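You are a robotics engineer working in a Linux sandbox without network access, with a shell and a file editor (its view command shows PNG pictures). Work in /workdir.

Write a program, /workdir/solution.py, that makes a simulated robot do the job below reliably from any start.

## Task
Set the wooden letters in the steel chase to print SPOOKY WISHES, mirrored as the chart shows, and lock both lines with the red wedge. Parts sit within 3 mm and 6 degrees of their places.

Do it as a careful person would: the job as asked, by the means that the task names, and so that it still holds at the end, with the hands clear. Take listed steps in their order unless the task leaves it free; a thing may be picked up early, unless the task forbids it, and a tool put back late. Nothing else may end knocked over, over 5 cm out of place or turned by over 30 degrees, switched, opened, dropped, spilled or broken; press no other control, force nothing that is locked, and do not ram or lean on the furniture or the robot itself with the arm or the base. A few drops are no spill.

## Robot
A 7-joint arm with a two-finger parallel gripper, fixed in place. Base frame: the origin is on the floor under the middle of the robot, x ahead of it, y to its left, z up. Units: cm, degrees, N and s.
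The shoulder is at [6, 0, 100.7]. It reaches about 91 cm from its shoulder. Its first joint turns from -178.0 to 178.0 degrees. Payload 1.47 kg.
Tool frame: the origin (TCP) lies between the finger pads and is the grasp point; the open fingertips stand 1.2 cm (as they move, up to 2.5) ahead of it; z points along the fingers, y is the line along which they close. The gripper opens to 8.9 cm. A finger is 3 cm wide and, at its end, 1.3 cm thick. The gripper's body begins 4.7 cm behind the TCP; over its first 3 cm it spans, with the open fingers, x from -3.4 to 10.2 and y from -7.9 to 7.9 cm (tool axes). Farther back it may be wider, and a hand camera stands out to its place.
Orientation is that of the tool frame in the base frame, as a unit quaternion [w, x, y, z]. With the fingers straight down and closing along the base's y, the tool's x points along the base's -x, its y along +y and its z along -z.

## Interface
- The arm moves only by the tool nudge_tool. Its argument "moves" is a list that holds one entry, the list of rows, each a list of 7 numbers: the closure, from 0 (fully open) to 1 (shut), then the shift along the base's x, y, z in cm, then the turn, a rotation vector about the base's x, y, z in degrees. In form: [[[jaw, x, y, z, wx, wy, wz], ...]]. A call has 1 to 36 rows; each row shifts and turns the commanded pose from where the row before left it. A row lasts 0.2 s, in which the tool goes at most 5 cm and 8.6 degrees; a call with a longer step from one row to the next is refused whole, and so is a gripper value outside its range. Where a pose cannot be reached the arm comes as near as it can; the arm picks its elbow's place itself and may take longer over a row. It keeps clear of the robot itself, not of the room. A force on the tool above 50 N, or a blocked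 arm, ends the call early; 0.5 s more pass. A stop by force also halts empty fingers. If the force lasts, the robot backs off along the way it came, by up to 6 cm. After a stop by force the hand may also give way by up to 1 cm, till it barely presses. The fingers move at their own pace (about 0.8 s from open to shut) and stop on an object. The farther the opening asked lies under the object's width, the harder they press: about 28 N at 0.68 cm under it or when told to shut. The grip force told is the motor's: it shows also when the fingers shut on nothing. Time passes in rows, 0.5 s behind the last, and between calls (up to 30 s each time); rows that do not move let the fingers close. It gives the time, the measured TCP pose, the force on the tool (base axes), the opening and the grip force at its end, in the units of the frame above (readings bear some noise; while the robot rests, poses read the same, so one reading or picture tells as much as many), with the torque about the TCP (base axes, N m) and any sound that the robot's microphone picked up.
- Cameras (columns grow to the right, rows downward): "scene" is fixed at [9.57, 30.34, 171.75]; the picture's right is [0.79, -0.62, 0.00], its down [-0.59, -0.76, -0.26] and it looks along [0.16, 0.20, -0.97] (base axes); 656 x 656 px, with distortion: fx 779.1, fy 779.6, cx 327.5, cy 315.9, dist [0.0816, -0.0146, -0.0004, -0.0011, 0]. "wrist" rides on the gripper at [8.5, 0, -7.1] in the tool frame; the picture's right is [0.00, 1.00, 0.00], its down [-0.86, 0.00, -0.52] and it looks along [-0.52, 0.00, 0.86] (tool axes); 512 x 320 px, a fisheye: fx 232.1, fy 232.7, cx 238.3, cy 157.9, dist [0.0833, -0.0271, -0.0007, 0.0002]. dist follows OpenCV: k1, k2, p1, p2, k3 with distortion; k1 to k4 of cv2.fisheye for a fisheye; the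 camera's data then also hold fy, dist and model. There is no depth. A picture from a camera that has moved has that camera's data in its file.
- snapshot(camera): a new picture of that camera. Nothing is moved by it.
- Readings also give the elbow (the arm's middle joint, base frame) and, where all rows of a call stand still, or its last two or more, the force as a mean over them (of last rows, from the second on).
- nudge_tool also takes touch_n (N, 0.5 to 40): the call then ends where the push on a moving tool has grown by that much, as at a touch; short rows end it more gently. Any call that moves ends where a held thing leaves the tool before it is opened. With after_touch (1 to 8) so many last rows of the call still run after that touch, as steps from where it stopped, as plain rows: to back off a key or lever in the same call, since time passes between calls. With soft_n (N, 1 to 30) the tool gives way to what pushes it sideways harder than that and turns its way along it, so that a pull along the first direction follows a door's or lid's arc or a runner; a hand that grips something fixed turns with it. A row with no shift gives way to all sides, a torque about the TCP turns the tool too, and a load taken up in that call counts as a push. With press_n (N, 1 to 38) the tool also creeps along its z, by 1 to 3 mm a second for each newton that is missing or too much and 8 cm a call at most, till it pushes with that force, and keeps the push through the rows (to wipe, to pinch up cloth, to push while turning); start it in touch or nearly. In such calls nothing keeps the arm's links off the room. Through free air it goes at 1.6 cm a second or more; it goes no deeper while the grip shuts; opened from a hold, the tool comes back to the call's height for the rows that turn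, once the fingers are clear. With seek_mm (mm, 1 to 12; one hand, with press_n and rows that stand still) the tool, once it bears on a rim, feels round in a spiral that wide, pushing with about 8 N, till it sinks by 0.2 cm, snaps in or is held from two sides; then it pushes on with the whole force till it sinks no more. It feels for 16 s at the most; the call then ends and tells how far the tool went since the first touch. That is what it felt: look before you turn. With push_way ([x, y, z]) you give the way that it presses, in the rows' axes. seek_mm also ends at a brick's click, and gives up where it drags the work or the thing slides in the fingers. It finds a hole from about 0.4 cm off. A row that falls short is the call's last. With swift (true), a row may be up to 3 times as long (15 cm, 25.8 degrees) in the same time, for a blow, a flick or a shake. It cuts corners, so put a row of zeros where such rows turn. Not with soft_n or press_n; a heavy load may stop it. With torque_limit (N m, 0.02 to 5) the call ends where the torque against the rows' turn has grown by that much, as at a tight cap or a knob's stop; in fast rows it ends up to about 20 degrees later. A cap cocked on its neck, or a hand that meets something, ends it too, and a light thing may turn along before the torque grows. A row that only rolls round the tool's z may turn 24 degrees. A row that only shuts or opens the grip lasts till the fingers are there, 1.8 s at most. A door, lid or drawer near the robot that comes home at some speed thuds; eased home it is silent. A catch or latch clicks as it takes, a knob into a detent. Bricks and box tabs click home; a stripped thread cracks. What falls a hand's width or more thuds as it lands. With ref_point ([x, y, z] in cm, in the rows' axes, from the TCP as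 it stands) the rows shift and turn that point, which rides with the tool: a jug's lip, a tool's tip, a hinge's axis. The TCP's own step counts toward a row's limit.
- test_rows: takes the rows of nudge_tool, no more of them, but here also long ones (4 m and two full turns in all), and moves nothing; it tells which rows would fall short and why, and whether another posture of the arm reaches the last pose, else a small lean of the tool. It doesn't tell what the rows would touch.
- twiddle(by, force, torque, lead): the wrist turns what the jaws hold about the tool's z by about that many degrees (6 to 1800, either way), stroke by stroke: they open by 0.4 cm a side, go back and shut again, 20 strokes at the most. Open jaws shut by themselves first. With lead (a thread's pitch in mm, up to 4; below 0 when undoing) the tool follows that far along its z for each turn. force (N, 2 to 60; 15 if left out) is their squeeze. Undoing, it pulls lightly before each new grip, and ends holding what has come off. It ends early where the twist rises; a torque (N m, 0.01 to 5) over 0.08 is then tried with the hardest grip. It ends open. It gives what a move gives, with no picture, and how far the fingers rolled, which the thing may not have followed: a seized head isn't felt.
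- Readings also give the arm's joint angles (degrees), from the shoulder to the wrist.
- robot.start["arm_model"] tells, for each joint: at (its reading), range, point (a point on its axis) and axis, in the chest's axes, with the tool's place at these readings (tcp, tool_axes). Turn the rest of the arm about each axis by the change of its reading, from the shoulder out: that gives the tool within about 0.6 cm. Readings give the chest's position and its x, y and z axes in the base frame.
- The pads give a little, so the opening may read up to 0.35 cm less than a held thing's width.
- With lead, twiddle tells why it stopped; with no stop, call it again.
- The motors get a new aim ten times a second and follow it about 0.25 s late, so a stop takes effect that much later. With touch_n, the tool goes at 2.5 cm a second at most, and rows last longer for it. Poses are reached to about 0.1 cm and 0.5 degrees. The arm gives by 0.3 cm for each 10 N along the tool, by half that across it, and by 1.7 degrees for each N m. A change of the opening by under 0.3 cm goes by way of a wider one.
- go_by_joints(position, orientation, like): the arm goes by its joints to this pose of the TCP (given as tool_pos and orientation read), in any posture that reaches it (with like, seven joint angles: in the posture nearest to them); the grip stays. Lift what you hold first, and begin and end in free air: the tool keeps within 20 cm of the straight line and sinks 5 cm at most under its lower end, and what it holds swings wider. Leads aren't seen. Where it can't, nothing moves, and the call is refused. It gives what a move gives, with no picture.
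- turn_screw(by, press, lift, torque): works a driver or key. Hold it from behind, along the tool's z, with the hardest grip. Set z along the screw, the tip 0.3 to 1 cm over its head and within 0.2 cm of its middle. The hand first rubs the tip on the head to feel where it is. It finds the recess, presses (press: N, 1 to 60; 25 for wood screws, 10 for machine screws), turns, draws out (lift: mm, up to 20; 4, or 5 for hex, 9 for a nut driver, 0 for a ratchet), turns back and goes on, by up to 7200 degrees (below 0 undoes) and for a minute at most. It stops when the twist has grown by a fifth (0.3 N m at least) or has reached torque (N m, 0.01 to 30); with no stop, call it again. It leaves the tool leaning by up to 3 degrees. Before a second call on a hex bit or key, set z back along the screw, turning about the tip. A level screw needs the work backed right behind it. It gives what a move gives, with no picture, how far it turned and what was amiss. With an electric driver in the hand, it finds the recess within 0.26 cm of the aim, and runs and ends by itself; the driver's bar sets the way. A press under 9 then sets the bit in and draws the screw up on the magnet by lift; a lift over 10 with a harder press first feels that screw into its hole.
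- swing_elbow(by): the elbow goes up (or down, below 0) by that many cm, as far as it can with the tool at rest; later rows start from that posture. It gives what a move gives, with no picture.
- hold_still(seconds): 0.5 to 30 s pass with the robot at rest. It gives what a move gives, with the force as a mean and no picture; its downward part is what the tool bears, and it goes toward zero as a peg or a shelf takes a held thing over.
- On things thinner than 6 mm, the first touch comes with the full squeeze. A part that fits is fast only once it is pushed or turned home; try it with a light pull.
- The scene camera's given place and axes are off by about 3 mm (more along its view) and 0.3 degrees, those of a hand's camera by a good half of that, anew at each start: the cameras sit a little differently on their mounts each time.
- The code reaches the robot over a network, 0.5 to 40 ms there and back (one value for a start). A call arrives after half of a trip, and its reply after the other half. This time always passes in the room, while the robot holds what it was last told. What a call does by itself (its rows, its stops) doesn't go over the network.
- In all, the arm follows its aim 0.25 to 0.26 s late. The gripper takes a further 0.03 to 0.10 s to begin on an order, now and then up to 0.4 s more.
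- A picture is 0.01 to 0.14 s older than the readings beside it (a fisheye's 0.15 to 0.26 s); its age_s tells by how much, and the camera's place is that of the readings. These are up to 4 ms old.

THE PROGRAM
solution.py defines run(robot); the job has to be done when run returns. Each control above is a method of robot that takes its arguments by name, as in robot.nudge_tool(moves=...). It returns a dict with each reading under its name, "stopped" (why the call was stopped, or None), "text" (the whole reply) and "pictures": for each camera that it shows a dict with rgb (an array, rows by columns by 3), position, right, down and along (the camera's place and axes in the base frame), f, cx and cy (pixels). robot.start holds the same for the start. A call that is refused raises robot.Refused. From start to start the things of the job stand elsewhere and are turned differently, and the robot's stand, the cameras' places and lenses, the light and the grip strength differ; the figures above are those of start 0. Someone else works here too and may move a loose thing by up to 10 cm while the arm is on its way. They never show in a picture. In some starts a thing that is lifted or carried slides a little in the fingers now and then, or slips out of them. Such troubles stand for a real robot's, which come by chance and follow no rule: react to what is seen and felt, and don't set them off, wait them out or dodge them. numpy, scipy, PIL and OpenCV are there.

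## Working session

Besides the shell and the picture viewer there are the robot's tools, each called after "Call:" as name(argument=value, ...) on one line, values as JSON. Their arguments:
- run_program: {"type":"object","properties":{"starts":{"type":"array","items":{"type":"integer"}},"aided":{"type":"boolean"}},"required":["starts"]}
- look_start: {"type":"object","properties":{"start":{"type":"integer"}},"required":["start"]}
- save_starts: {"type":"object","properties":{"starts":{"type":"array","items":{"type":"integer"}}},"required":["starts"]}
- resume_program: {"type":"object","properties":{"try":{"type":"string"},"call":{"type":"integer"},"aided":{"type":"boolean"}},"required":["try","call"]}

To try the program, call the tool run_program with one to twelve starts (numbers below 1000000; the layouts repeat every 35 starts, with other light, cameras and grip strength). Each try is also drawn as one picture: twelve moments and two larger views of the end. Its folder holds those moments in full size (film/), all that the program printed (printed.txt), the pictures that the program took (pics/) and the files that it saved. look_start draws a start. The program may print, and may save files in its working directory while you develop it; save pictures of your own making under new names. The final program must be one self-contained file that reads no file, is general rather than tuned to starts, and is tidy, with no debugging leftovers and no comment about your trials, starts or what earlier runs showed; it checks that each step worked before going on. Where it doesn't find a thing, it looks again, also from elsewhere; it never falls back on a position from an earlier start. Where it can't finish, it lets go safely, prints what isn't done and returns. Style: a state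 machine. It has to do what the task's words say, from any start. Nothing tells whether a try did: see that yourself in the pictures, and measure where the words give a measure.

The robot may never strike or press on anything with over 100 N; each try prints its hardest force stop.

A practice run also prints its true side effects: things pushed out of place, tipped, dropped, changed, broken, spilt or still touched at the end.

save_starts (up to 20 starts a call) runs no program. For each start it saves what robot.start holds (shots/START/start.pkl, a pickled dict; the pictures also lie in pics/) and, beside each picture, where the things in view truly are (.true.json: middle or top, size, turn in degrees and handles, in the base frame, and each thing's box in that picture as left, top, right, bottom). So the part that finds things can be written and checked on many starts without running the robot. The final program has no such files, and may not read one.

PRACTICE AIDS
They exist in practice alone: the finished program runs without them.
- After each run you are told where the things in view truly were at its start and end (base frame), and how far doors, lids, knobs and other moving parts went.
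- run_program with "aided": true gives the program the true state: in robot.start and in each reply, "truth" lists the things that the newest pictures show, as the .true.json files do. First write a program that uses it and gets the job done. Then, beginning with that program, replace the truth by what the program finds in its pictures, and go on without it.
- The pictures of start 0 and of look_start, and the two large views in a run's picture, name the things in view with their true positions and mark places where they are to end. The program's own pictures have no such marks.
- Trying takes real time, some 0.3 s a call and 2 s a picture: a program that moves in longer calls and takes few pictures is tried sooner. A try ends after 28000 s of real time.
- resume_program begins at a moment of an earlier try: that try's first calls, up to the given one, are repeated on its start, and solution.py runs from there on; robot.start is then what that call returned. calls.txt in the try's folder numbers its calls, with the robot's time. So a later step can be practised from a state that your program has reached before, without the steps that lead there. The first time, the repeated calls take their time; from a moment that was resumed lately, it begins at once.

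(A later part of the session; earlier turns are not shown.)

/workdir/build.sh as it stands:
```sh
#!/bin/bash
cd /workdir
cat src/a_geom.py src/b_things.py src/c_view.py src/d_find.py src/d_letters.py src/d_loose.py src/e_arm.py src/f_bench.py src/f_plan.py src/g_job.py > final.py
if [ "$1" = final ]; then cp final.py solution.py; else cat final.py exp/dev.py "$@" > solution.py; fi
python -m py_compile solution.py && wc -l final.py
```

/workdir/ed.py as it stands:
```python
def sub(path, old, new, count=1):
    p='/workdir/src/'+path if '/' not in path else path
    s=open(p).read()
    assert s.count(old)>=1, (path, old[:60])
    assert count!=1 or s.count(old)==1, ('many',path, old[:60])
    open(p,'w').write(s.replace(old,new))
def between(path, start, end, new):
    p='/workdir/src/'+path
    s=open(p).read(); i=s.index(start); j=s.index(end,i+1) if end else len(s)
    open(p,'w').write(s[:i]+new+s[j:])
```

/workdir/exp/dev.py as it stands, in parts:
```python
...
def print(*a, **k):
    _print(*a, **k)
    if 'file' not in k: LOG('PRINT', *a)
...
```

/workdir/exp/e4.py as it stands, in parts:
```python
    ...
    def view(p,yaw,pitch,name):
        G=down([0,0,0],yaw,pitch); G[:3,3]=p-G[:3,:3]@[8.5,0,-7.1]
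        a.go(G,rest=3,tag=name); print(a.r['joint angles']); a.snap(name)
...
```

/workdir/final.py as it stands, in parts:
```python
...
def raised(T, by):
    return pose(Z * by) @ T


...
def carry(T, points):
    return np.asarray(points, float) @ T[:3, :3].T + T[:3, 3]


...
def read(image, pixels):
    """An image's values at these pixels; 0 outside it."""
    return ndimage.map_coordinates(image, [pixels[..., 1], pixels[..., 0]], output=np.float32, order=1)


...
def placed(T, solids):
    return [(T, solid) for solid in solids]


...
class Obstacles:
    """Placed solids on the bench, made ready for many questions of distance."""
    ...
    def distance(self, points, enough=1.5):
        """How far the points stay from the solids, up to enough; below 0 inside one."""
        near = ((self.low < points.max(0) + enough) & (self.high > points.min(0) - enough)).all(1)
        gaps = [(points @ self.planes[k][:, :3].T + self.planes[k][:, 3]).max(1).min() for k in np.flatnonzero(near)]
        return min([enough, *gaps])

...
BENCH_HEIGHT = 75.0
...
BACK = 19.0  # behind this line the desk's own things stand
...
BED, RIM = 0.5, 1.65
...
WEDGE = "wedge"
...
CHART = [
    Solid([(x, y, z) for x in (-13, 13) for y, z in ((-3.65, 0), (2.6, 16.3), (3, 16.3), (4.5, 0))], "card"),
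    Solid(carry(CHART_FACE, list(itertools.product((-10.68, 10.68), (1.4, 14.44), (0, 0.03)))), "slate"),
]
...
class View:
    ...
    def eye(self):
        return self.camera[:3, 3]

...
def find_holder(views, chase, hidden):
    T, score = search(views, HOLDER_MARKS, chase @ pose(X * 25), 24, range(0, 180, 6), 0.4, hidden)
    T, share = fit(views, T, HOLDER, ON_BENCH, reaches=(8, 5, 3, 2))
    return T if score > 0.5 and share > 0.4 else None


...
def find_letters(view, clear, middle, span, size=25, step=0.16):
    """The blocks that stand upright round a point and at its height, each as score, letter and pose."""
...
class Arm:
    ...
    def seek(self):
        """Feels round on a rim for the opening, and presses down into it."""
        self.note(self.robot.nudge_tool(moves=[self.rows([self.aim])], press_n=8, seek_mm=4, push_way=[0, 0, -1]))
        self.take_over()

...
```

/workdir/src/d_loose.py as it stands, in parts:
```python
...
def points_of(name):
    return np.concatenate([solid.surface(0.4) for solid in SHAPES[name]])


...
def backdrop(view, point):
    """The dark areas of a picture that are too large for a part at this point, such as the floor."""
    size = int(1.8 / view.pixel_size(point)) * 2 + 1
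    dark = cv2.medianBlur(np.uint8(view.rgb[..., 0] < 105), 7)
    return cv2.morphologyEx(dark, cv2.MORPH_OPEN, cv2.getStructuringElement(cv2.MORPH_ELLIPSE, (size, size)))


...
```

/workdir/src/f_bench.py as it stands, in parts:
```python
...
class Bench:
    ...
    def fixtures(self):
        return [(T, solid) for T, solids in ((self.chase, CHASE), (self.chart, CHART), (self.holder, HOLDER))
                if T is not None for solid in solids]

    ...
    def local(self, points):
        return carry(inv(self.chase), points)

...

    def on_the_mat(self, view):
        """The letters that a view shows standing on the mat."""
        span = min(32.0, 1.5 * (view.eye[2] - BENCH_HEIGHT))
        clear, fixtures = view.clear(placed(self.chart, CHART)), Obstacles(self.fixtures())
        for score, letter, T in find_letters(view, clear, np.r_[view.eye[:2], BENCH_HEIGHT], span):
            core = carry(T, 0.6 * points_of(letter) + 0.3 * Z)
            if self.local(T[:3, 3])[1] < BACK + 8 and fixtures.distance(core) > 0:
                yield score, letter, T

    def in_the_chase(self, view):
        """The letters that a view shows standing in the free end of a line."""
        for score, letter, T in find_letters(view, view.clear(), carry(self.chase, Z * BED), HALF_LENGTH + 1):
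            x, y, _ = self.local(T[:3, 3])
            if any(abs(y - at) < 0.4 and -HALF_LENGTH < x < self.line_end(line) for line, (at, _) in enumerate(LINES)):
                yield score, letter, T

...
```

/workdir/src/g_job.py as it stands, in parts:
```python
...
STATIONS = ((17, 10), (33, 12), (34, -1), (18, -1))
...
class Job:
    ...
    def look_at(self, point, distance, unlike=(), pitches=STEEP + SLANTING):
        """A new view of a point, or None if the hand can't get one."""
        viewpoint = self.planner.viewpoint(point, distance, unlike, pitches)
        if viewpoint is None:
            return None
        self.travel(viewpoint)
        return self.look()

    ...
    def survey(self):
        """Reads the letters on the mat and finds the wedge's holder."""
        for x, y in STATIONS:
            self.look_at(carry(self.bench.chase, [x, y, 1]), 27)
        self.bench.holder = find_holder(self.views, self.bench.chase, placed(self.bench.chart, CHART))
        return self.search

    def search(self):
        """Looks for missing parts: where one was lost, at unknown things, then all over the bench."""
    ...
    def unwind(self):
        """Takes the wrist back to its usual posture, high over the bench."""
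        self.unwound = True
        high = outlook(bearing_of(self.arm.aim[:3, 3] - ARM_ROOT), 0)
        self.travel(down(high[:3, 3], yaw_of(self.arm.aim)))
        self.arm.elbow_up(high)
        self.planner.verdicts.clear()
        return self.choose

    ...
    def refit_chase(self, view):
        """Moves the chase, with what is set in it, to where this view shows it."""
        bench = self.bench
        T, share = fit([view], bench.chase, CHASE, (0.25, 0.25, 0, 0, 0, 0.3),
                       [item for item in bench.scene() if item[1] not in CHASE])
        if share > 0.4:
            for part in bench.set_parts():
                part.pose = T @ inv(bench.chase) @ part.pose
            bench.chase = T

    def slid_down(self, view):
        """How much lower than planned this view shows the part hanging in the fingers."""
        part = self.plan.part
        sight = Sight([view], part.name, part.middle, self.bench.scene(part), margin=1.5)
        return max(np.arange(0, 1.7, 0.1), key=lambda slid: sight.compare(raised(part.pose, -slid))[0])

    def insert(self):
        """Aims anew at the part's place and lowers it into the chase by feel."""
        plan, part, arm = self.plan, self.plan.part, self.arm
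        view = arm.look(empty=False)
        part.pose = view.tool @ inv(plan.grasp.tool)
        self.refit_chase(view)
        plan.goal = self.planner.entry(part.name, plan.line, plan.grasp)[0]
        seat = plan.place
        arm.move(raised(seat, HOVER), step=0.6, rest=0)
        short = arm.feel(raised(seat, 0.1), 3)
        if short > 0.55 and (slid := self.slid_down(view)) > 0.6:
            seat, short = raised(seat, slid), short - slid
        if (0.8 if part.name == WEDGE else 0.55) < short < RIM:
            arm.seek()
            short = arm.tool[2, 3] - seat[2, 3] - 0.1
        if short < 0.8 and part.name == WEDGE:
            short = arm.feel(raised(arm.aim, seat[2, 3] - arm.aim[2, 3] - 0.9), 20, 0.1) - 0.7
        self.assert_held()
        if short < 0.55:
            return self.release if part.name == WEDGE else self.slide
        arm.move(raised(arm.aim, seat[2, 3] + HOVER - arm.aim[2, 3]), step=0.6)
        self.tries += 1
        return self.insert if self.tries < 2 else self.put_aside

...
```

View /workdir/m.png

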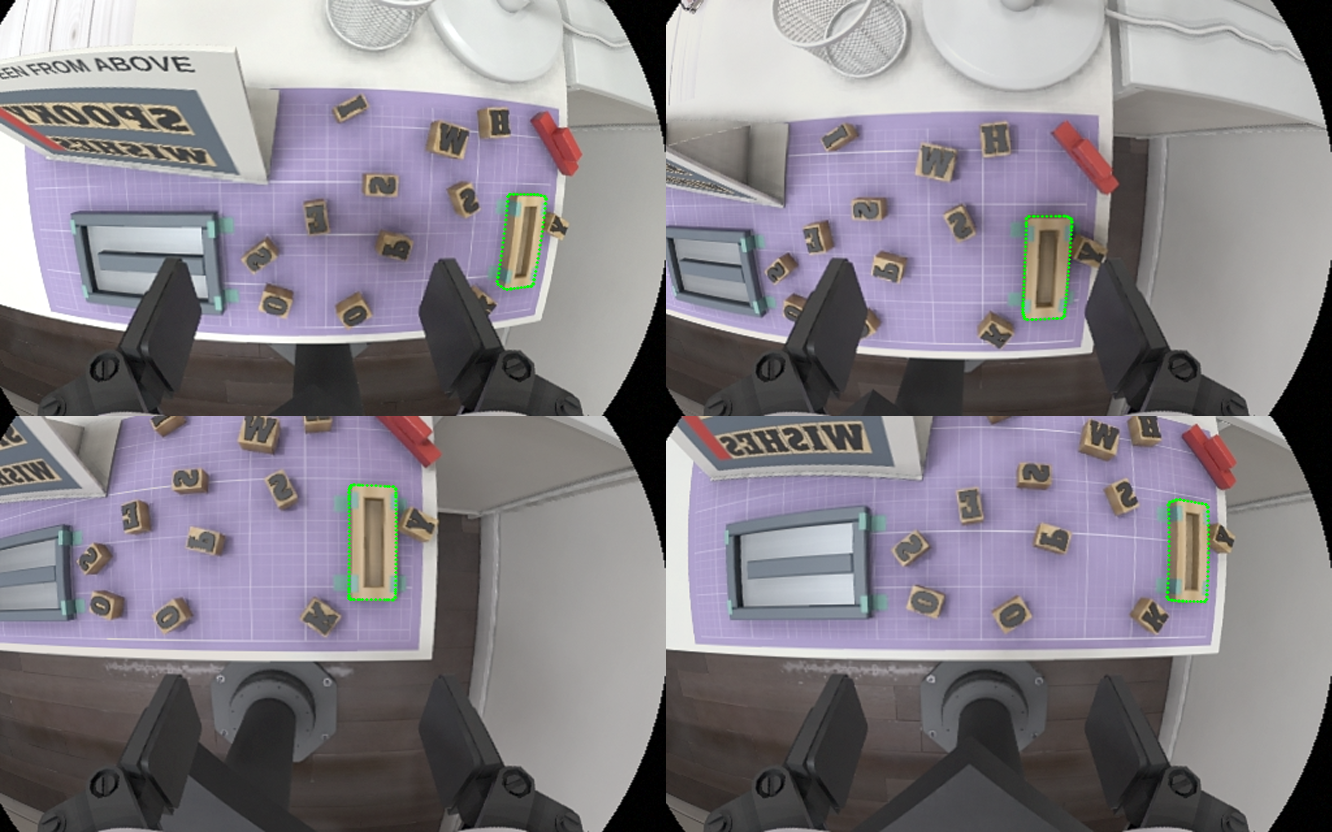

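```bash
cd /workdir && cat > e1.py <<'EOF'
from ed import *
sub('d_loose.py','np.uint8(view.rgb[..., 0] < 105), 7)','np.uint8((view.rgb[..., 0] < 105) & (view.colours["mat"] < 0.5)), 7)')
between('f_bench.py','''    def on_the_mat(''','''    def in_the_chase(''','''    def sunk(self, name, T):
        """Whether a part in this pose would stand inside a fixture."""
        return Obstacles(self.fixtures()).distance(carry(T, 0.6 * points_of(name) + 0.3 * Z)) < 0

    def on_the_mat(self, view):
        """The letters that a view shows standing on the mat."""
        span, clear = min(32.0, 1.5 * (view.eye[2] - BENCH_HEIGHT)), view.clear(placed(self.chart, CHART))
        for score, letter, T in find_letters(view, clear, np.r_[view.eye[:2], BENCH_HEIGHT], span):
            if self.local(T[:3, 3])[1] < BACK + 8 and not self.sunk(letter, T):
                yield score, letter, T

''')
sub('g_job.py','''        for x, y in STATIONS:
            self.look_at(carry(self.bench.chase, [x, y, 1]), 27)
        self.bench.holder = find_holder(self.views, self.bench.chase, placed(self.bench.chart, CHART))
''','''        bench = self.bench
        for x, y in STATIONS:
            self.look_at(carry(bench.chase, [x, y, 1]), 27)
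        bench.holder = find_holder(self.views, bench.chase, placed(bench.chart, CHART))
        bench.loose = [part for part in bench.loose if not bench.sunk(part.name, part.pose)]
''')
sub('g_job.py','''        self.unwound = True
''','''        self.unwound = True
        self.look_at(carry(self.bench.chase, [22, 4, 1]), 27)
''')
sub('g_job.py','''        if short > 0.55 and (slid := self.slid_down(view)) > 0.6:
            seat, short = raised(seat, slid), short - slid
        if (0.8 if part.name == WEDGE else 0.55) < short < RIM:
            arm.seek()
            short = arm.tool[2, 3] - seat[2, 3] - 0.1
''','''        if (0.8 if part.name == WEDGE else 0.55) < short < RIM:
            arm.seek()
            short = arm.tool[2, 3] - seat[2, 3] - 0.1
        if short > 0.55 and (slid := self.slid_down(view)) > 0.6:
            seat, short = raised(seat, slid), short - slid
''')
EOF
python e1.py; ./build.sh exp/drops.py; grep -h -B2 -A3 "n1  .*seek\|n1  [^S]*felt" runs/02*/log.txt | head -5; python - <<'EOF'
import glob,re
# how inserts went: depth of first feel, and what followed
for d in sorted(glob.glob('/workdir/runs/02[123]_*')):
    L=open(d+'/log.txt').read().split('\n'); out=[]
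    for i,l in enumerate(L):
        if l.startswith('INSERT'):
            j=i+1
            while L[j].startswith(' '): j+=1
            z=[(re.search(r's (n\d+ ?\d*) ',x).group(1).strip(),float(re.search(r'\[(.*?)\]',x).group(1).split()[2])) for x in L[i+1:j] if re.search(r's n\d',x)]
            if z[0][1]-z[1][1]<2.2: out.append(l.split()[1][0]+':'+','.join('%s %.1f'%(a,z[0][1]-b) for a,b in z[1:])+'>'+L[j].split()[0][:3])
    print(d[-11:],out)
EOF
```

```text
1928 final.py
021_start15 ['S:n14 3 1.7,n1 2.8>SLI', 'H:n14 3 1.6,n1 2.9>SLI', 'E:n14 3 1.9,n1 2.6>SLI']
021_start32 ['P:n14 3 1.7,n1 2.8>SLI', 'Y:n14 3 1.9,n1 2.8>SLI', 'H:n14 3 2.0,n1 2.8>SLI', 'S:n14 3 1.8,n1 2.7>SLI']
/021_start5 ['Y:n14 3 1.4,n1 2.4>SLI']
/021_start9 ['S:n14 3 1.8,n1 2.8>SLI', 'O:n14 3 2.0,n1 2.8>SLI', 'K:n14 3 1.8,n1 2.6>SLI', 'S:n14 3 1.9,n1 2.7>SLI', 'w:n14 3 1.6,n6 -0.1>INS', 'w:n14 3 1.6,n6 0.0>PUT']
/022_start1 ['S:n14 3 2.0,n1 2.8>SLI', 'O:n14 3 1.9,n1 2.7>SLI']
022_start22 []
022_start25 ['S:n14 3 1.7,n1 2.9>SLI', 'K:n14 3 1.7,n1 2.7>SLI', 'H:n14 3 1.8,n1 2.8>SLI', 'E:n14 3 2.0,n1 2.8>SLI']
/022_start3 ['P:n14 3 1.9,n1 2.8>SLI', 'K:n14 3 1.8,n1 2.6>SLI', 'Y:n14 3 1.3,n1 2.5>SLI', 'I:n14 3 1.9,n1 2.8>SLI', 'S:n14 3 1.8,n1 2.7>SLI']
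/022_start4 ['O:n14 3 1.7,n1 2.8>SLI', 'O:n14 3 1.9,n1 2.7>SLI', 'S:n14 3 1.1,n1 2.0>SLI', 'H:n14 3 1.4,n1 2.5>SLI']
022_start50 ['K:n14 3 1.6,n1 2.8>SLI', 'S:n14 3 1.8,n1 2.9>SLI']
/023_start1 ['O:n14 3 1.6,n1 2.7>SLI', 'W:n14 3 1.8,n1 2.8>SLI', 'E:n14 3 0.8,n5 0.2>INS']
023_start22 ['S:n14 3 2.0,n1 2.7>SLI', 'W:n14 3 1.9,n1 2.7>SLI']
023_start25 ['S:n14 3 1.4,n1 2.5>SLI', 'P:n14 3 1.6,n1 2.7>SLI', 'O:n14 3 1.8,n1 2.7>SLI', 'K:n14 3 1.7,n1 2.6>SLI', 'H:n14 3 1.6,n1 2.5>SLI', 'E:n14 3 1.9,n1 3.0>SLI']
/023_start4 ['S:n14 3 1.9,n1 2.7>SLI', 'Y:n14 3 1.7,n1 2.7>SLI', 'S:n14 3 1.9,n1 2.8>SLI', 'H:n14 3 1.9,n1 2.8>SLI', 'w:n14 3 1.8,n13 20 2.4>REL']
023_start46 ['O:n14 3 1.5,n1 2.5>SLI', 'W:n14 3 1.7,n1 2.6>SLI', 'I:n14 3 2.1,n1 3.0>SLI', 'H:n14 3 1.6,n1 2.6>SLI']
023_start52 ['S:n14 3 1.8,n1 2.7>SLI', 'O:n14 3 1.7>SLI', 'O:n14 3 1.9,n1 2.8>SLI', 'I:n14 3 1.9,n1 2.9>SLI', 'H:n14 3 1.5,n1 2.5>SLI', 'w:n14 3 1.6,n13 20 2.0>REL']
```

```bash
cd /workdir && rm -rf runs/021_* && ./build.sh
```

```text
1928 final.py
```

Call:
run_program(starts=[107,111,113,115,117,118,119,121,125,126], aided=true)

```text
start 107: the program ran to its end; ended at 618 s after 392 calls; force stops 0; side effects: none; picture: runs/024_start107/film.png
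truly, at the start (base frame, cm): letter s block middle [47.8, 33.7, 76.2], turned -12.0 degrees; letter p block middle [49.2, 63.3, 76.2], turned -38.0 degrees; letter o block middle [43.7, 55.0, 76.2], turned 166.0 degrees; letter o block middle [60.9, 47.4, 76.2], turned 54.0 degrees; letter k block middle [41.3, 45.0, 76.2], turned 68.0 degrees; letter y block middle [51.2, 38.5, 76.2], turned 143.0 degrees; letter w block middle [46.0, 42.3, 76.2], turned -53.0 degrees; letter i block middle [37.3, 61.0, 76.2], turned -52.0 degrees; letter s block middle [38.9, 53.0, 76.2], turned -127.0 degrees; letter h block middle [35.0, 50.6, 76.2], turned -99.0 degrees; letter e block middle [54.6, 48.4, 76.2], turned 156.0 degrees; letter s block middle [54.9, 42.6, 76.2], turned -37.0 degrees; locking wedge middle [55.5, 36.4, 77.4], turned -45.0 degrees
truly, at the end (base frame, cm): letter s block middle [21.6, 64.5, 76.7], turned -45.0 degrees; letter p block middle [31.0, 61.8, 76.7], turned -45.0 degrees; letter o block middle [29.6, 63.2, 76.7], turned 135.0 degrees; letter o block middle [28.1, 64.7, 76.7], turned 135.0 degrees; letter k block middle [26.6, 66.3, 76.7], turned -45.0 degrees; letter y block middle [25.0, 67.8, 76.7], turned -45.0 degrees; letter w block middle [28.6, 57.6, 76.7], turned -45.0 degrees; letter i block middle [27.0, 59.2, 76.7], turned 135.0 degrees; letter s block middle [25.9, 60.3, 76.7], turned -45.0 degrees; letter h block middle [24.5, 61.8, 76.7], turned -45.0 degrees; letter e block middle [23.0, 63.3, 76.7], turned -45.0 degrees; letter s block middle [32.3, 60.5, 76.7], turned -45.0 degrees; locking wedge middle [22.1, 67.5, 77.5], turned 135.0 degrees; type chart middle [35.7, 74.2, 83.1], turned -42.0 degrees; pen pot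 middle [59.0, 64.0, 79.9], turned 135.0 degrees; mounted word stamp middle [49.3, 89.4, 76.1], turned 177.0 degrees
truly, parts that move: desk lamp switch slides from 0 (shut) to 2 (open) mm: -0 at the start, -0 to -0 on the way, -0 at the end
SPOOKY WISHES is set and locked.
time 618 calls 392 views 60

start 111: the program ran to its end; ended at 714 s after 463 calls; force stops 0; side effects: none; picture: runs/024_start111/film.png
truly, at the start (base frame, cm): letter s block middle [47.4, 43.7, 76.2], turned -119.0 degrees; letter p block middle [49.9, 58.9, 76.2], turned 85.0 degrees; letter o block middle [48.5, 32.3, 76.2], turned 44.0 degrees; letter o block middle [66.6, 43.1, 76.2], turned -49.0 degrees; letter k block middle [61.3, 46.7, 76.2], turned -74.0 degrees; letter y block middle [52.8, 54.7, 76.2], turned -57.0 degrees; letter w block middle [54.8, 48.1, 76.2], turned 67.0 degrees; letter i block middle [47.1, 52.4, 76.2], turned -158.0 degrees; letter s block middle [37.4, 55.9, 76.2], turned -43.0 degrees; letter h block middle [35.0, 51.6, 76.2], turned -144.0 degrees; letter e block middle [40.3, 50.0, 76.2], turned -39.0 degrees; letter s block middle [39.1, 43.2, 76.2], turned -121.0 degrees; locking wedge middle [55.5, 36.4, 77.4], turned -45.0 degrees
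truly, at the end (base frame, cm): letter s block middle [32.4, 60.5, 76.7], turned -45.0 degrees; letter p block middle [31.1, 61.9, 76.7], turned -45.0 degrees; letter o block middle [29.6, 63.3, 76.7], turned -45.0 degrees; letter o block middle [28.1, 64.8, 76.7], turned -45.0 degrees; letter k block middle [26.6, 66.3, 76.7], turned -45.0 degrees; letter y block middle [25.0, 67.8, 76.7], turned -45.0 degrees; letter w block middle [28.5, 57.6, 76.7], turned -45.0 degrees; letter i block middle [27.0, 59.2, 76.7], turned -45.0 degrees; letter s block middle [25.9, 60.3, 76.7], turned -45.0 degrees; letter h block middle [24.5, 61.8, 76.7], turned 135.0 degrees; letter e block middle [22.9, 63.2, 76.7], turned -45.0 degrees; letter s block middle [21.6, 64.6, 76.7], turned -45.0 degrees; locking wedge middle [22.0, 67.4, 77.5], turned -44.0 degrees; type chart middle [34.4, 70.5, 83.1], turned -47.0 degrees; pen pot middle [59.0, 64.0, 79.9], turned 135.0 degrees; swing lid middle [59.7, 84.5, 88.7], turned to 0.0 degrees (shut 0.0, open 80.0)
truly, parts that move: desk lamp switch slides from 0 (shut) to 2 (open) mm: -0 at the start, -0 to -0 on the way, -0 at the end; swing lid turns from 0 (shut) to 80 (open) degrees: 0 at the start, 0 to 0 on the way, 0 at the end
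bring: S has slipped
recover: the arm was stopped on its way
SPOOKY WISHES is set and locked.
time 714 calls 463 views 71

start 113: the program ran to its end; ended at 691 s after 453 calls; force stops 0; side effects: none; picture: runs/024_start113/film.png
truly, at the start (base frame, cm): letter s block middle [52.9, 42.0, 76.2], turned 44.0 degrees; letter p block middle [36.3, 38.4, 76.2], turned -118.0 degrees; letter o block middle [36.4, 51.5, 76.2], turned -35.0 degrees; letter o block middle [48.3, 52.5, 76.2], turned 135.0 degrees; letter k block middle [53.4, 49.2, 76.2], turned 133.0 degrees; letter y block middle [45.9, 47.9, 76.2], turned 86.0 degrees; letter w block middle [42.6, 43.9, 76.2], turned 145.0 degrees; letter i block middle [49.4, 24.5, 76.2], turned 16.0 degrees; letter s block middle [44.9, 56.6, 76.2], turned 46.0 degrees; letter h block middle [39.6, 33.7, 76.2], turned 100.0 degrees; letter e block middle [35.3, 67.3, 76.2], turned 125.0 degrees; letter s block middle [30.9, 45.0, 76.2], turned -175.0 degrees; locking wedge middle [52.0, 32.9, 77.4], turned -45.0 degrees
truly, at the end (base frame, cm): letter s block middle [28.8, 56.9, 76.7], turned -45.0 degrees; letter p block middle [27.5, 58.3, 76.7], turned -45.0 degrees; letter o block middle [26.1, 59.8, 76.7], turned -45.0 degrees; letter o block middle [24.6, 61.2, 76.7], turned 135.0 degrees; letter k block middle [23.0, 62.8, 76.7], turned -46.0 degrees; letter y block middle [21.5, 64.3, 76.7], turned -46.0 degrees; letter w block middle [25.1, 54.1, 76.7], turned -45.0 degrees; letter i block middle [23.5, 55.6, 76.7], turned -45.0 degrees; letter s block middle [18.1, 61.0, 76.7], turned -45.0 degrees; letter h block middle [20.9, 58.2, 76.7], turned 135.0 degrees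; letter e block middle [19.4, 59.7, 76.7], turned -45.0 degrees; letter s block middle [22.4, 56.7, 76.7], turned -45.0 degrees; locking wedge middle [18.5, 64.0, 77.5], turned -45.0 degrees; type chart middle [18.7, 75.1, 83.1], turned -22.0 degrees; pen pot middle [55.5, 60.5, 79.9], turned 135.0 degrees; swing lid middle [56.1, 81.0, 88.7], turned to 0.0 degrees (shut 0.0, open 80.0)
truly, parts that move: desk lamp switch slides from 0 (shut) to 2 (open) mm: -0 at the start, -0 to -0 on the way, -0 at the end; swing lid turns from 0 (shut) to 80 (open) degrees: 0 at the start, 0 to 0 on the way, 0 at the end
bring: the arm was stopped on its way
SPOOKY WISHES is set and locked.
time 691 calls 453 views 67

start 115: the program ran to its end; ended at 632 s after 403 calls; force stops 0; side effects: none; picture: runs/024_start115/film.png
truly, at the start (base frame, cm): letter s block middle [29.4, 29.2, 76.2], turned -1.0 degrees; letter p block middle [39.6, 36.3, 76.2], turned -148.0 degrees; letter o block middle [36.5, 44.5, 76.2], turned 138.0 degrees; letter o block middle [53.9, 21.5, 76.2], turned -4.0 degrees; letter k block middle [31.2, 45.4, 76.2], turned 114.0 degrees; letter y block middle [55.4, 29.3, 76.2], turned 51.0 degrees; letter w block middle [28.8, 36.3, 76.2], turned 113.0 degrees; letter i block middle [39.6, 22.6, 76.2], turned -112.0 degrees; letter s block middle [33.0, 32.8, 76.2], turned 64.0 degrees; letter h block middle [34.8, 54.9, 76.2], turned 27.0 degrees; letter e block middle [37.7, 29.9, 76.2], turned -139.0 degrees; letter s block middle [47.5, 43.2, 76.2], turned 25.0 degrees; locking wedge middle [48.4, 22.3, 77.4], turned -45.0 degrees
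truly, at the end (base frame, cm): letter s block middle [18.8, 46.1, 76.7], turned -45.0 degrees; letter p block middle [24.0, 47.7, 76.7], turned -45.0 degrees; letter o block middle [22.5, 49.1, 76.7], turned 135.0 degrees; letter o block middle [21.0, 50.6, 76.7], turned -45.0 degrees; letter k block middle [19.5, 52.1, 76.7], turned -45.0 degrees; letter y block middle [17.9, 53.7, 76.7], turned -45.0 degrees; letter w block middle [21.5, 43.5, 76.7], turned -45.0 degrees; letter i block middle [20.0, 45.1, 76.7], turned -45.0 degrees; letter s block middle [25.3, 46.3, 76.7], turned -45.0 degrees; letter h block middle [17.4, 47.6, 76.7], turned 135.0 degrees; letter e block middle [15.9, 49.1, 76.7], turned -45.0 degrees; letter s block middle [14.5, 50.4, 76.7], turned -45.0 degrees; locking wedge middle [15.0, 53.4, 77.5], turned -45.0 degrees; type chart middle [20.4, 64.6, 83.1], turned -53.0 degrees; pen pot middle [52.0, 49.9, 79.9], turned 135.0 degrees; swing lid middle [52.6, 70.4, 88.7], turned to 0.0 degrees (shut 0.0, open 80.0)
truly, parts that move: desk lamp switch slides from 0 (shut) to 2 (open) mm: -0 at the start, -0 to -0 on the way, -0 at the end; swing lid turns from 0 (shut) to 80 (open) degrees: 0 at the start, 0 to 0 on the way, 0 at the end
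unwind: the arm was stopped on its way
SPOOKY WISHES is set and locked.
time 632 calls 403 views 63

start 117: the program ran to its end; ended at 556 s after 375 calls; force stops 0; side effects: none; picture: runs/024_start117/film.png
truly, at the start (base frame, cm): letter s block middle [57.6, 37.4, 76.2], turned -98.0 degrees; letter p block middle [29.6, 43.4, 76.2], turned -3.0 degrees; letter o block middle [46.9, 52.3, 76.2], turned -143.0 degrees; letter o block middle [47.3, 40.5, 76.2], turned -135.0 degrees; letter k block middle [52.1, 42.5, 76.2], turned -121.0 degrees; letter y block middle [22.2, 44.4, 76.2], turned -119.0 degrees; letter w block middle [31.2, 49.4, 76.2], turned -29.0 degrees; letter i block middle [50.6, 24.3, 76.2], turned -99.0 degrees; letter s block middle [41.6, 47.5, 76.2], turned -104.0 degrees; letter h block middle [37.9, 50.9, 76.2], turned 0.0 degrees; letter e block middle [43.4, 34.8, 76.2], turned 171.0 degrees; letter s block middle [36.8, 29.7, 76.2], turned -168.0 degrees; locking wedge middle [37.1, 39.4, 77.0], turned -123.0 degrees; pen pot middle [52.0, 56.9, 79.9], turned 135.0 degrees; desk lamp middle [71.0, 56.2, 97.8], turned 135.0 degrees; desk lamp switch middle [62.6, 54.4, 77.2], slid to -0.0 (shut 0.0, open 0.2)
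truly, at the end (base frame, cm): letter s block middle [25.3, 53.5, 76.7], turned -45.0 degrees; letter p block middle [24.0, 54.8, 76.7], turned -45.0 degrees; letter o block middle [22.5, 56.2, 76.7], turned -45.0 degrees; letter o block middle [21.0, 57.7, 76.7], turned 135.0 degrees; letter k block middle [19.5, 59.2, 76.7], turned -45.0 degrees; letter y block middle [17.9, 60.7, 76.7], turned -46.0 degrees; letter w block middle [21.5, 50.6, 76.7], turned -45.0 degrees; letter i block middle [19.9, 52.1, 76.7], turned 135.0 degrees; letter s block middle [18.8, 53.2, 76.7], turned -45.0 degrees; letter h block middle [17.4, 54.7, 76.7], turned 135.0 degrees; letter e block middle [15.9, 56.2, 76.7], turned -45.0 degrees; letter s block middle [14.5, 57.5, 76.7], turned -44.0 degrees; locking wedge middle [14.9, 60.4, 77.5], turned -45.0 degrees; type chart middle [25.3, 69.6, 83.1], turned -39.0 degrees; pen pot middle [52.0, 56.9, 79.9], turned 135.0 degrees; eraser middle [56.6, 65.1, 75.6], turned 155.0 degrees
truly, parts that move: desk lamp switch slides from 0 (shut) to 2 (open) mm: -0 at the start, -0 to -0 on the way, -0 at the end; swing lid turns from 0 (shut) to 80 (open) degrees: 0 at the start, 0 to 0 on the way, 0 at the end
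SPOOKY WISHES is set and locked.
time 556 calls 375 views 63

start 118: the program ran to its end; ended at 624 s after 413 calls; force stops 0; side effects: lamp was pushed out of place; pen pot was pushed out of place; picture: runs/024_start118/film.png
truly, at the start (base frame, cm): letter s block middle [30.4, 35.8, 76.2], turned 18.0 degrees; letter p block middle [39.2, 45.5, 76.2], turned -35.0 degrees; letter o block middle [48.3, 37.2, 76.2], turned -44.0 degrees; letter o block middle [40.1, 30.0, 76.2], turned -24.0 degrees; letter k block middle [26.3, 38.7, 76.2], turned 154.0 degrees; letter y block middle [32.4, 30.0, 76.2], turned -103.0 degrees; letter w block middle [44.8, 46.7, 76.2], turned -138.0 degrees; letter i block middle [35.9, 47.1, 76.2], turned 134.0 degrees; letter s block middle [37.3, 34.9, 76.2], turned -96.0 degrees; letter h block middle [32.2, 43.0, 76.2], turned -39.0 degrees; letter e block middle [43.8, 15.0, 76.2], turned -131.0 degrees; letter s block middle [47.4, 28.6, 76.2], turned 82.0 degrees; locking wedge middle [53.5, 32.3, 77.0], turned -48.0 degrees
truly, at the end (base frame, cm): letter s block middle [18.8, 46.1, 76.7], turned -45.0 degrees; letter p block middle [24.0, 47.7, 76.7], turned -45.0 degrees; letter o block middle [21.1, 50.6, 76.7], turned -45.0 degrees; letter o block middle [22.5, 49.1, 76.7], turned -45.0 degrees; letter k block middle [19.5, 52.1, 76.7], turned -45.0 degrees; letter y block middle [17.9, 53.7, 76.7], turned -45.0 degrees; letter w block middle [21.5, 43.5, 76.7], turned -45.0 degrees; letter i block middle [20.0, 45.1, 76.7], turned -45.0 degrees; letter s block middle [14.6, 50.4, 76.7], turned -46.0 degrees; letter h block middle [17.4, 47.6, 76.7], turned 135.0 degrees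; letter e block middle [15.9, 49.1, 76.7], turned -46.0 degrees; letter s block middle [25.3, 46.3, 76.7], turned -45.0 degrees; locking wedge middle [15.0, 53.4, 77.5], turned -45.0 degrees; type chart middle [26.8, 61.7, 83.1], turned -39.0 degrees; pen pot middle [49.2, 55.0, 79.9], turned 175.0 degrees; mounted word stamp middle [42.2, 75.3, 76.1], turned 177.0 degrees
truly, parts that move: desk lamp switch slides from 0 (shut) to 2 (open) mm: -0 at the start, -0 to -0 on the way, -0 at the end; swing lid turns from 0 (shut) to 80 (open) degrees: 0 at the start, 0 to 0 on the way, 0 at the end
search: the arm was stopped on its way
SPOOKY WISHES is set and locked.
time 624 calls 413 views 68

start 119: the program ran to its end; ended at 563 s after 369 calls; force stops 0; side effects: none; picture: runs/024_start119/film.png
truly, at the start (base frame, cm): letter s block middle [51.5, 43.7, 76.2], turned -82.0 degrees; letter p block middle [22.0, 56.0, 76.2], turned -47.0 degrees; letter o block middle [40.8, 57.3, 76.2], turned 102.0 degrees; letter o block middle [27.6, 48.5, 76.2], turned 56.0 degrees; letter k block middle [32.2, 45.6, 76.2], turned 5.0 degrees; letter y block middle [39.5, 43.8, 76.2], turned -78.0 degrees; letter w block middle [46.3, 52.7, 76.2], turned -14.0 degrees; letter i block middle [37.1, 35.6, 76.2], turned -146.0 degrees; letter s block middle [32.5, 63.6, 76.2], turned -174.0 degrees; letter h block middle [25.2, 53.1, 76.2], turned 59.0 degrees; letter e block middle [15.7, 56.2, 76.2], turned -169.0 degrees; letter s block middle [45.1, 33.7, 76.2], turned -11.0 degrees; locking wedge middle [30.3, 57.5, 77.0], turned 17.0 degrees
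truly, at the end (base frame, cm): letter s block middle [15.3, 63.8, 76.7], turned -45.0 degrees; letter p block middle [20.4, 65.4, 76.7], turned -45.0 degrees; letter o block middle [17.5, 68.2, 76.7], turned -45.0 degrees; letter o block middle [19.0, 66.8, 76.7], turned -45.0 degrees; letter k block middle [16.0, 69.8, 76.7], turned -45.0 degrees; letter y block middle [14.5, 71.4, 76.7], turned -45.0 degrees; letter w block middle [17.9, 61.1, 76.7], turned -45.0 degrees; letter i block middle [16.4, 62.7, 76.7], turned -45.0 degrees; letter s block middle [21.8, 64.0, 76.7], turned -45.0 degrees; letter h block middle [13.8, 65.3, 76.7], turned 135.0 degrees; letter e block middle [12.3, 66.8, 76.7], turned -45.0 degrees; letter s block middle [11.0, 68.1, 76.7], turned -45.0 degrees; locking wedge middle [11.6, 71.0, 77.5], turned 135.0 degrees; type chart middle [18.0, 82.9, 83.1], turned -20.0 degrees; pen pot middle [48.4, 67.5, 79.9], turned 135.0 degrees; swing lid middle [49.1, 88.0, 88.7], turned to 0.0 degrees (shut 0.0, open 80.0)
truly, parts that move: desk lamp switch slides from 0 (shut) to 2 (open) mm: -0 at the start, -0 to -0 on the way, -0 at the end; swing lid turns from 0 (shut) to 80 (open) degrees: 0 at the start, 0 to 0 on the way, 0 at the end
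SPOOKY WISHES is set and locked.
time 563 calls 369 views 58

start 121: the program ran to its end; ended at 626 s after 394 calls; force stops 0; side effects: none; picture: runs/024_start121/film.png
truly, at the start (base frame, cm): letter s block middle [37.4, 25.3, 76.2], turned -129.0 degrees; letter p block middle [32.1, 49.6, 76.2], turned -170.0 degrees; letter o block middle [38.5, 32.3, 76.2], turned -64.0 degrees; letter o block middle [28.0, 31.1, 76.2], turned -101.0 degrees; letter k block middle [54.1, 34.4, 76.2], turned -59.0 degrees; letter y block middle [47.0, 33.1, 76.2], turned 92.0 degrees; letter w block middle [20.4, 38.0, 76.2], turned 33.0 degrees; letter i block middle [42.6, 49.7, 76.2], turned -129.0 degrees; letter s block middle [57.9, 26.2, 76.2], turned 49.0 degrees; letter h block middle [27.8, 39.8, 76.2], turned 15.0 degrees; letter e block middle [35.7, 42.8, 76.2], turned 9.0 degrees; letter s block middle [33.1, 34.9, 76.2], turned -14.0 degrees; locking wedge middle [43.3, 13.6, 77.0], turned 38.0 degrees; pen pot middle [52.0, 49.9, 79.9], turned 135.0 degrees; desk lamp middle [71.0, 49.1, 97.8], turned 135.0 degrees; type chart middle [18.9, 64.7, 83.1], turned -37.0 degrees
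truly, at the end (base frame, cm): letter s block middle [25.3, 46.4, 76.7], turned -45.0 degrees; letter p block middle [24.0, 47.7, 76.7], turned -45.0 degrees; letter o block middle [21.0, 50.6, 76.7], turned 135.0 degrees; letter o block middle [22.5, 49.1, 76.7], turned -45.0 degrees; letter k block middle [19.5, 52.1, 76.7], turned -45.0 degrees; letter y block middle [18.0, 53.7, 76.7], turned -45.0 degrees; letter w block middle [21.5, 43.5, 76.7], turned -45.0 degrees; letter i block middle [20.0, 45.1, 76.7], turned -45.0 degrees; letter s block middle [14.5, 50.5, 76.7], turned -45.0 degrees; letter h block middle [17.4, 47.6, 76.7], turned 135.0 degrees; letter e block middle [15.8, 49.1, 76.7], turned -45.0 degrees; letter s block middle [18.8, 46.1, 76.7], turned -45.0 degrees; locking wedge middle [14.9, 53.4, 77.5], turned 135.0 degrees; type chart middle [18.9, 64.7, 83.1], turned -37.0 degrees; pen pot middle [52.0, 49.9, 79.9], turned 135.0 degrees; swing lid middle [52.6, 70.4, 88.7], turned to 0.0 degrees (shut 0.0, open 80.0)
truly, parts that move: desk lamp switch slides from 0 (shut) to 2 (open) mm: -0 at the start, -0 to -0 on the way, -0 at the end; swing lid turns from 0 (shut) to 80 (open) degrees: 0 at the start, 0 to 0 on the way, 0 at the end
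SPOOKY WISHES is set and locked.
time 626 calls 394 views 64

start 125: the program ran to its end; ended at 1184 s after 715 calls; force stops 0; side effects: none; picture: runs/024_start125/film.png
truly, at the start (base frame, cm): letter s block middle [53.3, 38.4, 76.2], turned 118.0 degrees; letter p block middle [32.9, 36.4, 76.2], turned -86.0 degrees; letter o block middle [42.1, 52.0, 76.2], turned 138.0 degrees; letter o block middle [27.3, 63.4, 76.2], turned 155.0 degrees; letter k block middle [42.0, 36.5, 76.2], turned 38.0 degrees; letter y block middle [35.9, 58.3, 76.2], turned -173.0 degrees; letter w block middle [37.4, 47.1, 76.2], turned -31.0 degrees; letter i block middle [49.0, 47.3, 76.2], turned 1.0 degrees; letter s block middle [38.7, 40.9, 76.2], turned 16.0 degrees; letter h block middle [43.5, 44.2, 76.2], turned -27.0 degrees; letter e block middle [27.8, 49.7, 76.2], turned -90.0 degrees; letter s block middle [20.6, 49.0, 76.2], turned 106.0 degrees; locking wedge middle [41.3, 23.0, 75.8], turned 81.0 degrees; type chart middle [15.0, 76.0, 83.1], turned -25.0 degrees
truly, at the end (base frame, cm): letter s block middle [11.0, 61.0, 76.7], turned -45.0 degrees; letter p block middle [20.4, 58.3, 76.7], turned -45.0 degrees; letter o block middle [17.5, 61.2, 76.7], turned 135.0 degrees; letter o block middle [19.0, 59.7, 76.7], turned 135.0 degrees; letter k block middle [16.0, 62.8, 76.7], turned -45.0 degrees; letter y block middle [14.4, 64.3, 76.7], turned -45.0 degrees; letter w block middle [17.9, 54.1, 76.7], turned -45.0 degrees; letter i block middle [16.4, 55.7, 76.7], turned 135.0 degrees; letter s block middle [21.8, 57.0, 76.7], turned -45.0 degrees; letter h block middle [13.8, 58.2, 76.7], turned -45.0 degrees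; letter e block middle [12.3, 59.7, 76.7], turned -45.0 degrees; letter s block middle [15.3, 56.8, 76.7], turned -45.0 degrees; locking wedge middle [11.5, 64.0, 77.5], turned -45.0 degrees; type chart middle [15.0, 76.0, 83.1], turned -25.0 degrees; pen pot middle [48.4, 60.5, 79.9], turned 135.0 degrees; swing lid middle [49.1, 81.0, 88.7], turned to 0.0 degrees (shut 0.0, open 80.0)
truly, parts that move: desk lamp switch slides from 0 (shut) to 2 (open) mm: -0 at the start, -0 to -0 on the way, -0 at the end; swing lid turns from 0 (shut) to 80 (open) degrees: 0 at the start, 0 to 0 on the way, 0 at the end
bring: the arm was stopped on its way
approach: O is not where it was seen
bring: the arm was stopped on its way
bring: the arm was stopped on its way
bring: the arm was stopped on its way
grasp: the arm was stopped on its way
SPOOKY WISHES is set and locked.
time 1184 calls 715 views 112

start 126: the program ran to its end; ended at 599 s after 390 calls; force stops 0; side effects: none; picture: runs/024_start126/film.png
truly, at the start (base frame, cm): letter s block middle [44.4, 51.8, 76.2], turned -77.0 degrees; letter p block middle [27.5, 42.3, 76.2], turned 29.0 degrees; letter o block middle [38.6, 38.6, 76.2], turned -134.0 degrees; letter o block middle [38.5, 48.3, 76.2], turned 56.0 degrees; letter k block middle [22.9, 46.0, 76.2], turned 89.0 degrees; letter y block middle [37.5, 61.7, 76.2], turned 94.0 degrees; letter w block middle [34.6, 42.6, 76.2], turned -133.0 degrees; letter i block middle [46.7, 39.0, 76.2], turned 102.0 degrees; letter s block middle [27.1, 49.2, 76.2], turned 72.0 degrees; letter h block middle [36.2, 30.1, 76.2], turned -136.0 degrees; letter e block middle [33.0, 37.1, 76.2], turned 145.0 degrees; letter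 s block middle [33.0, 49.9, 76.2], turned 59.0 degrees; locking wedge middle [55.2, 37.4, 77.0], turned -32.0 degrees; pen pot middle [48.4, 60.5, 79.9], turned 135.0 degrees; type chart middle [20.1, 72.0, 83.1], turned -20.0 degrees; desk lamp middle [67.5, 59.7, 97.8], turned 135.0 degrees
truly, at the end (base frame, cm): letter s block middle [21.7, 57.0, 76.7], turned -45.0 degrees; letter p block middle [20.4, 58.3, 76.7], turned -45.0 degrees; letter o block middle [17.5, 61.2, 76.7], turned -45.0 degrees; letter o block middle [19.0, 59.7, 76.7], turned 135.0 degrees; letter k block middle [15.9, 62.7, 76.7], turned -45.0 degrees; letter y block middle [14.4, 64.2, 76.7], turned -45.0 degrees; letter w block middle [17.9, 54.1, 76.7], turned -45.0 degrees; letter i block middle [16.4, 55.6, 76.7], turned 135.0 degrees; letter s block middle [15.3, 56.7, 76.7], turned -45.0 degrees; letter h block middle [13.8, 58.2, 76.7], turned -45.0 degrees; letter e block middle [12.4, 59.7, 76.7], turned -45.0 degrees; letter s block middle [11.0, 61.0, 76.7], turned -45.0 degrees; locking wedge middle [11.5, 64.0, 77.5], turned -45.0 degrees; type chart middle [20.1, 72.0, 83.1], turned -20.0 degrees; pen pot middle [48.4, 60.5, 79.9], turned 135.0 degrees; mounted word stamp middle [38.7, 85.9, 76.1], turned 177.0 degrees
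truly, parts that move: desk lamp switch slides from 0 (shut) to 2 (open) mm: -0 at the start, -0 to -0 on the way, -0 at the end
bring: the arm was stopped on its way
SPOOKY WISHES is set and locked.
time 599 calls 390 views 59
```

```bash
cd /workdir && rm -rf runs/*/pics; ./lg.sh 024_start118; sed -n 1,48p runs/024_start118/log.txt | cut -c1-150 | grep -v view
```

```text
024_start118: [wedge] sea {#36 55s n36  [34.06  9.3  12.67]  row 22: the arm was blocked; the commanded po} <<#36 search: stopped>> rec sea[wedge 0.84 err 0.1 t0/0] stu #74 S [0.90S f0.009]x0 i(0.04) #94 P [0.97P]x10>mat #101 P [0.95P]x10>mat set P|0 #140 O [0.85O][0.92O]|0 i*(0.07) #165 O [0.89O]x20 i(2.49) clo(-0.06) K|0 Y|0 W|20 I|0 stu #293 S [0.95S f0.002]|0 i(0.22) H|0 #333 E [0.77E][0.95E]|0 i(0.22) stu S|0 #389 wedge x10 i(-0.06) <<#413 DONE>> <<#413 time 624 calls 413 views 68>>
LOCATE 
    #2 4s go_by_joints  [ 31.94  30.55 106.68] yaw -130.3 F [ 0.  0. -0.] op 8.89 J [-22 -23  49  18]  
    #4 7s n9  [ 15.    46.37 100.12] yaw -135.1 F [ 0. -0. -1.] op 8.89 J [  2 -22  43  53]  
  chase [19.33 49.17 75.  ] -45.061461353918716 chart [-3.56 14.01 -0.  ] yaw 6.1 tilt 0
SURVEY 
    #8 10s n12  [17.32  4.63 18.31] yaw -89.9 tilt 158 F [ 1. -1.  0.] op 8.89 J [-16 -11  27  19]  
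    #12 16s n8  [33.16  6.66 18.24] yaw -89.9 tilt 158 F [-0. -0.  0.] op 8.89 J [-28   6  27 -14]  
    #16 21s n7  [34.05 -6.39 18.13] yaw -89.9 tilt 158 F [-1.  0.  0.] op 8.89 J [-28 -15  30  -4]  
    #20 27s n10  [18.09 -6.32 18.4 ] yaw -89.9 tilt 158 F [ 0. -1. -0.] op 8.89 J [ -6 -14  30  23]  
  loose O[29. 12.]0/0.83 W[20. 16.]0/0.83 S[17. -2.]0/0.83 Y[23. -4.]0/0.85 K[12. -2.]0/0.81 S[23.  3.]0/0.83 S[34.  5.]0/0.83 H[13.  5.]0/0.84 P[17. 
SEARCH 
    #24 35s n20  [32.58 14.87 13.03] yaw -30.1 tilt 155 F [0. 0. 1.] op 8.89 J [-22  -8  77 -59]  
    #28 43s n25  [40.83 14.25 12.98] yaw -150.1 tilt 155 F [-0.  0. -0.] op 8.89 J [-32  38  99  28]  
    #32 48s n15  [37.69  7.88 12.94] yaw 119.8 tilt 155 F [ 1. -0. -0.] op 8.89 J [-53  53  40  93]  
    #36 55s n36  [34.06  9.3  12.67] yaw -79.0 tilt 155 F [ 0. -0. -0.] op 8.89 J [-28   9  91 -26] stopped in row 22: the arm was blocked; the comman
PRINT search: the arm was stopped on its way
RECOVER 
CHOOSE 
SEARCH 
    #39 59s n15  [ 0.13 -5.19 16.31] yaw -90.4 tilt 158 F [ 0. -1.  0.] op 8.89 J [ -4 -25  32  57]  
    #43 64s n9  [-15.01  -5.3   16.29] yaw -89.9 tilt 158 F [-0.  0. -0.] op 8.89 J [ -2 -26  40  69]  
    #47 69s n11  [10.22 11.46 16.31] yaw -90.0 tilt 158 F [ 0.  0. -0.] op 8.89 J [ -8 -10  28  25]  
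    #51 75s n19  [40.84 14.51 12.98] yaw -149.9 tilt 155 F [ 0. -0. -0.] op 8.89 J [-15  26  97  33]  
    #55 80s n15  [37.76  7.91 12.99] yaw 120.1 tilt 155 F [-1.  0. -0.] op 8.89 J [-28  44  35  99]  
    #59 90s n36  [30.89 13.14 13.  ] yaw 0.1 tilt 155 F [ 0.  0. -0.] op 8.89 J [ -9 -25  58 -74]  
    #60 91s n2  [30.89 13.12 12.98] yaw -0.2 tilt 155 F [ 0. -0.  0.] op 8.89 J [ -9 -25  58 -74]  
    #64 94s n7  [32.8   9.86 13.04] yaw 30.0 tilt 155 F [-0.  0.  1.] op 8.89 J [ -7 -33  37 -97]  
      find_loose wedge 0.84 err 0.1 t0/0 | [36.15 12.32 -0.  ] yaw 176.3 tilt 0 spot [54.260383878818985, 32.010344357789855, 76.40000000000062]
  loose O[29. 12.]0/0.88 W[20. 16.]0/0.84 S[17. -2.]0/0.85 Y[23. -4.]0/0.86 K[12. -2.]0/0.83 S[23.  3.]0/0.87 S[34.  5.]0/0.85 H[14.  5.]0/0.86 P[17. 
CHOOSE 
  plan S [34.39  5.34 -0.  ] yaw 126.8 tilt 0 | G [0.   0.2  3.65] yaw -90.0 tilt 0.0 op 3.2 | goal [5.74 2.35 0.5 ] yaw 0.0 tilt 0 True cpu 0.7
STUDY S
```

View /workdir/runs/024_start118/film.png

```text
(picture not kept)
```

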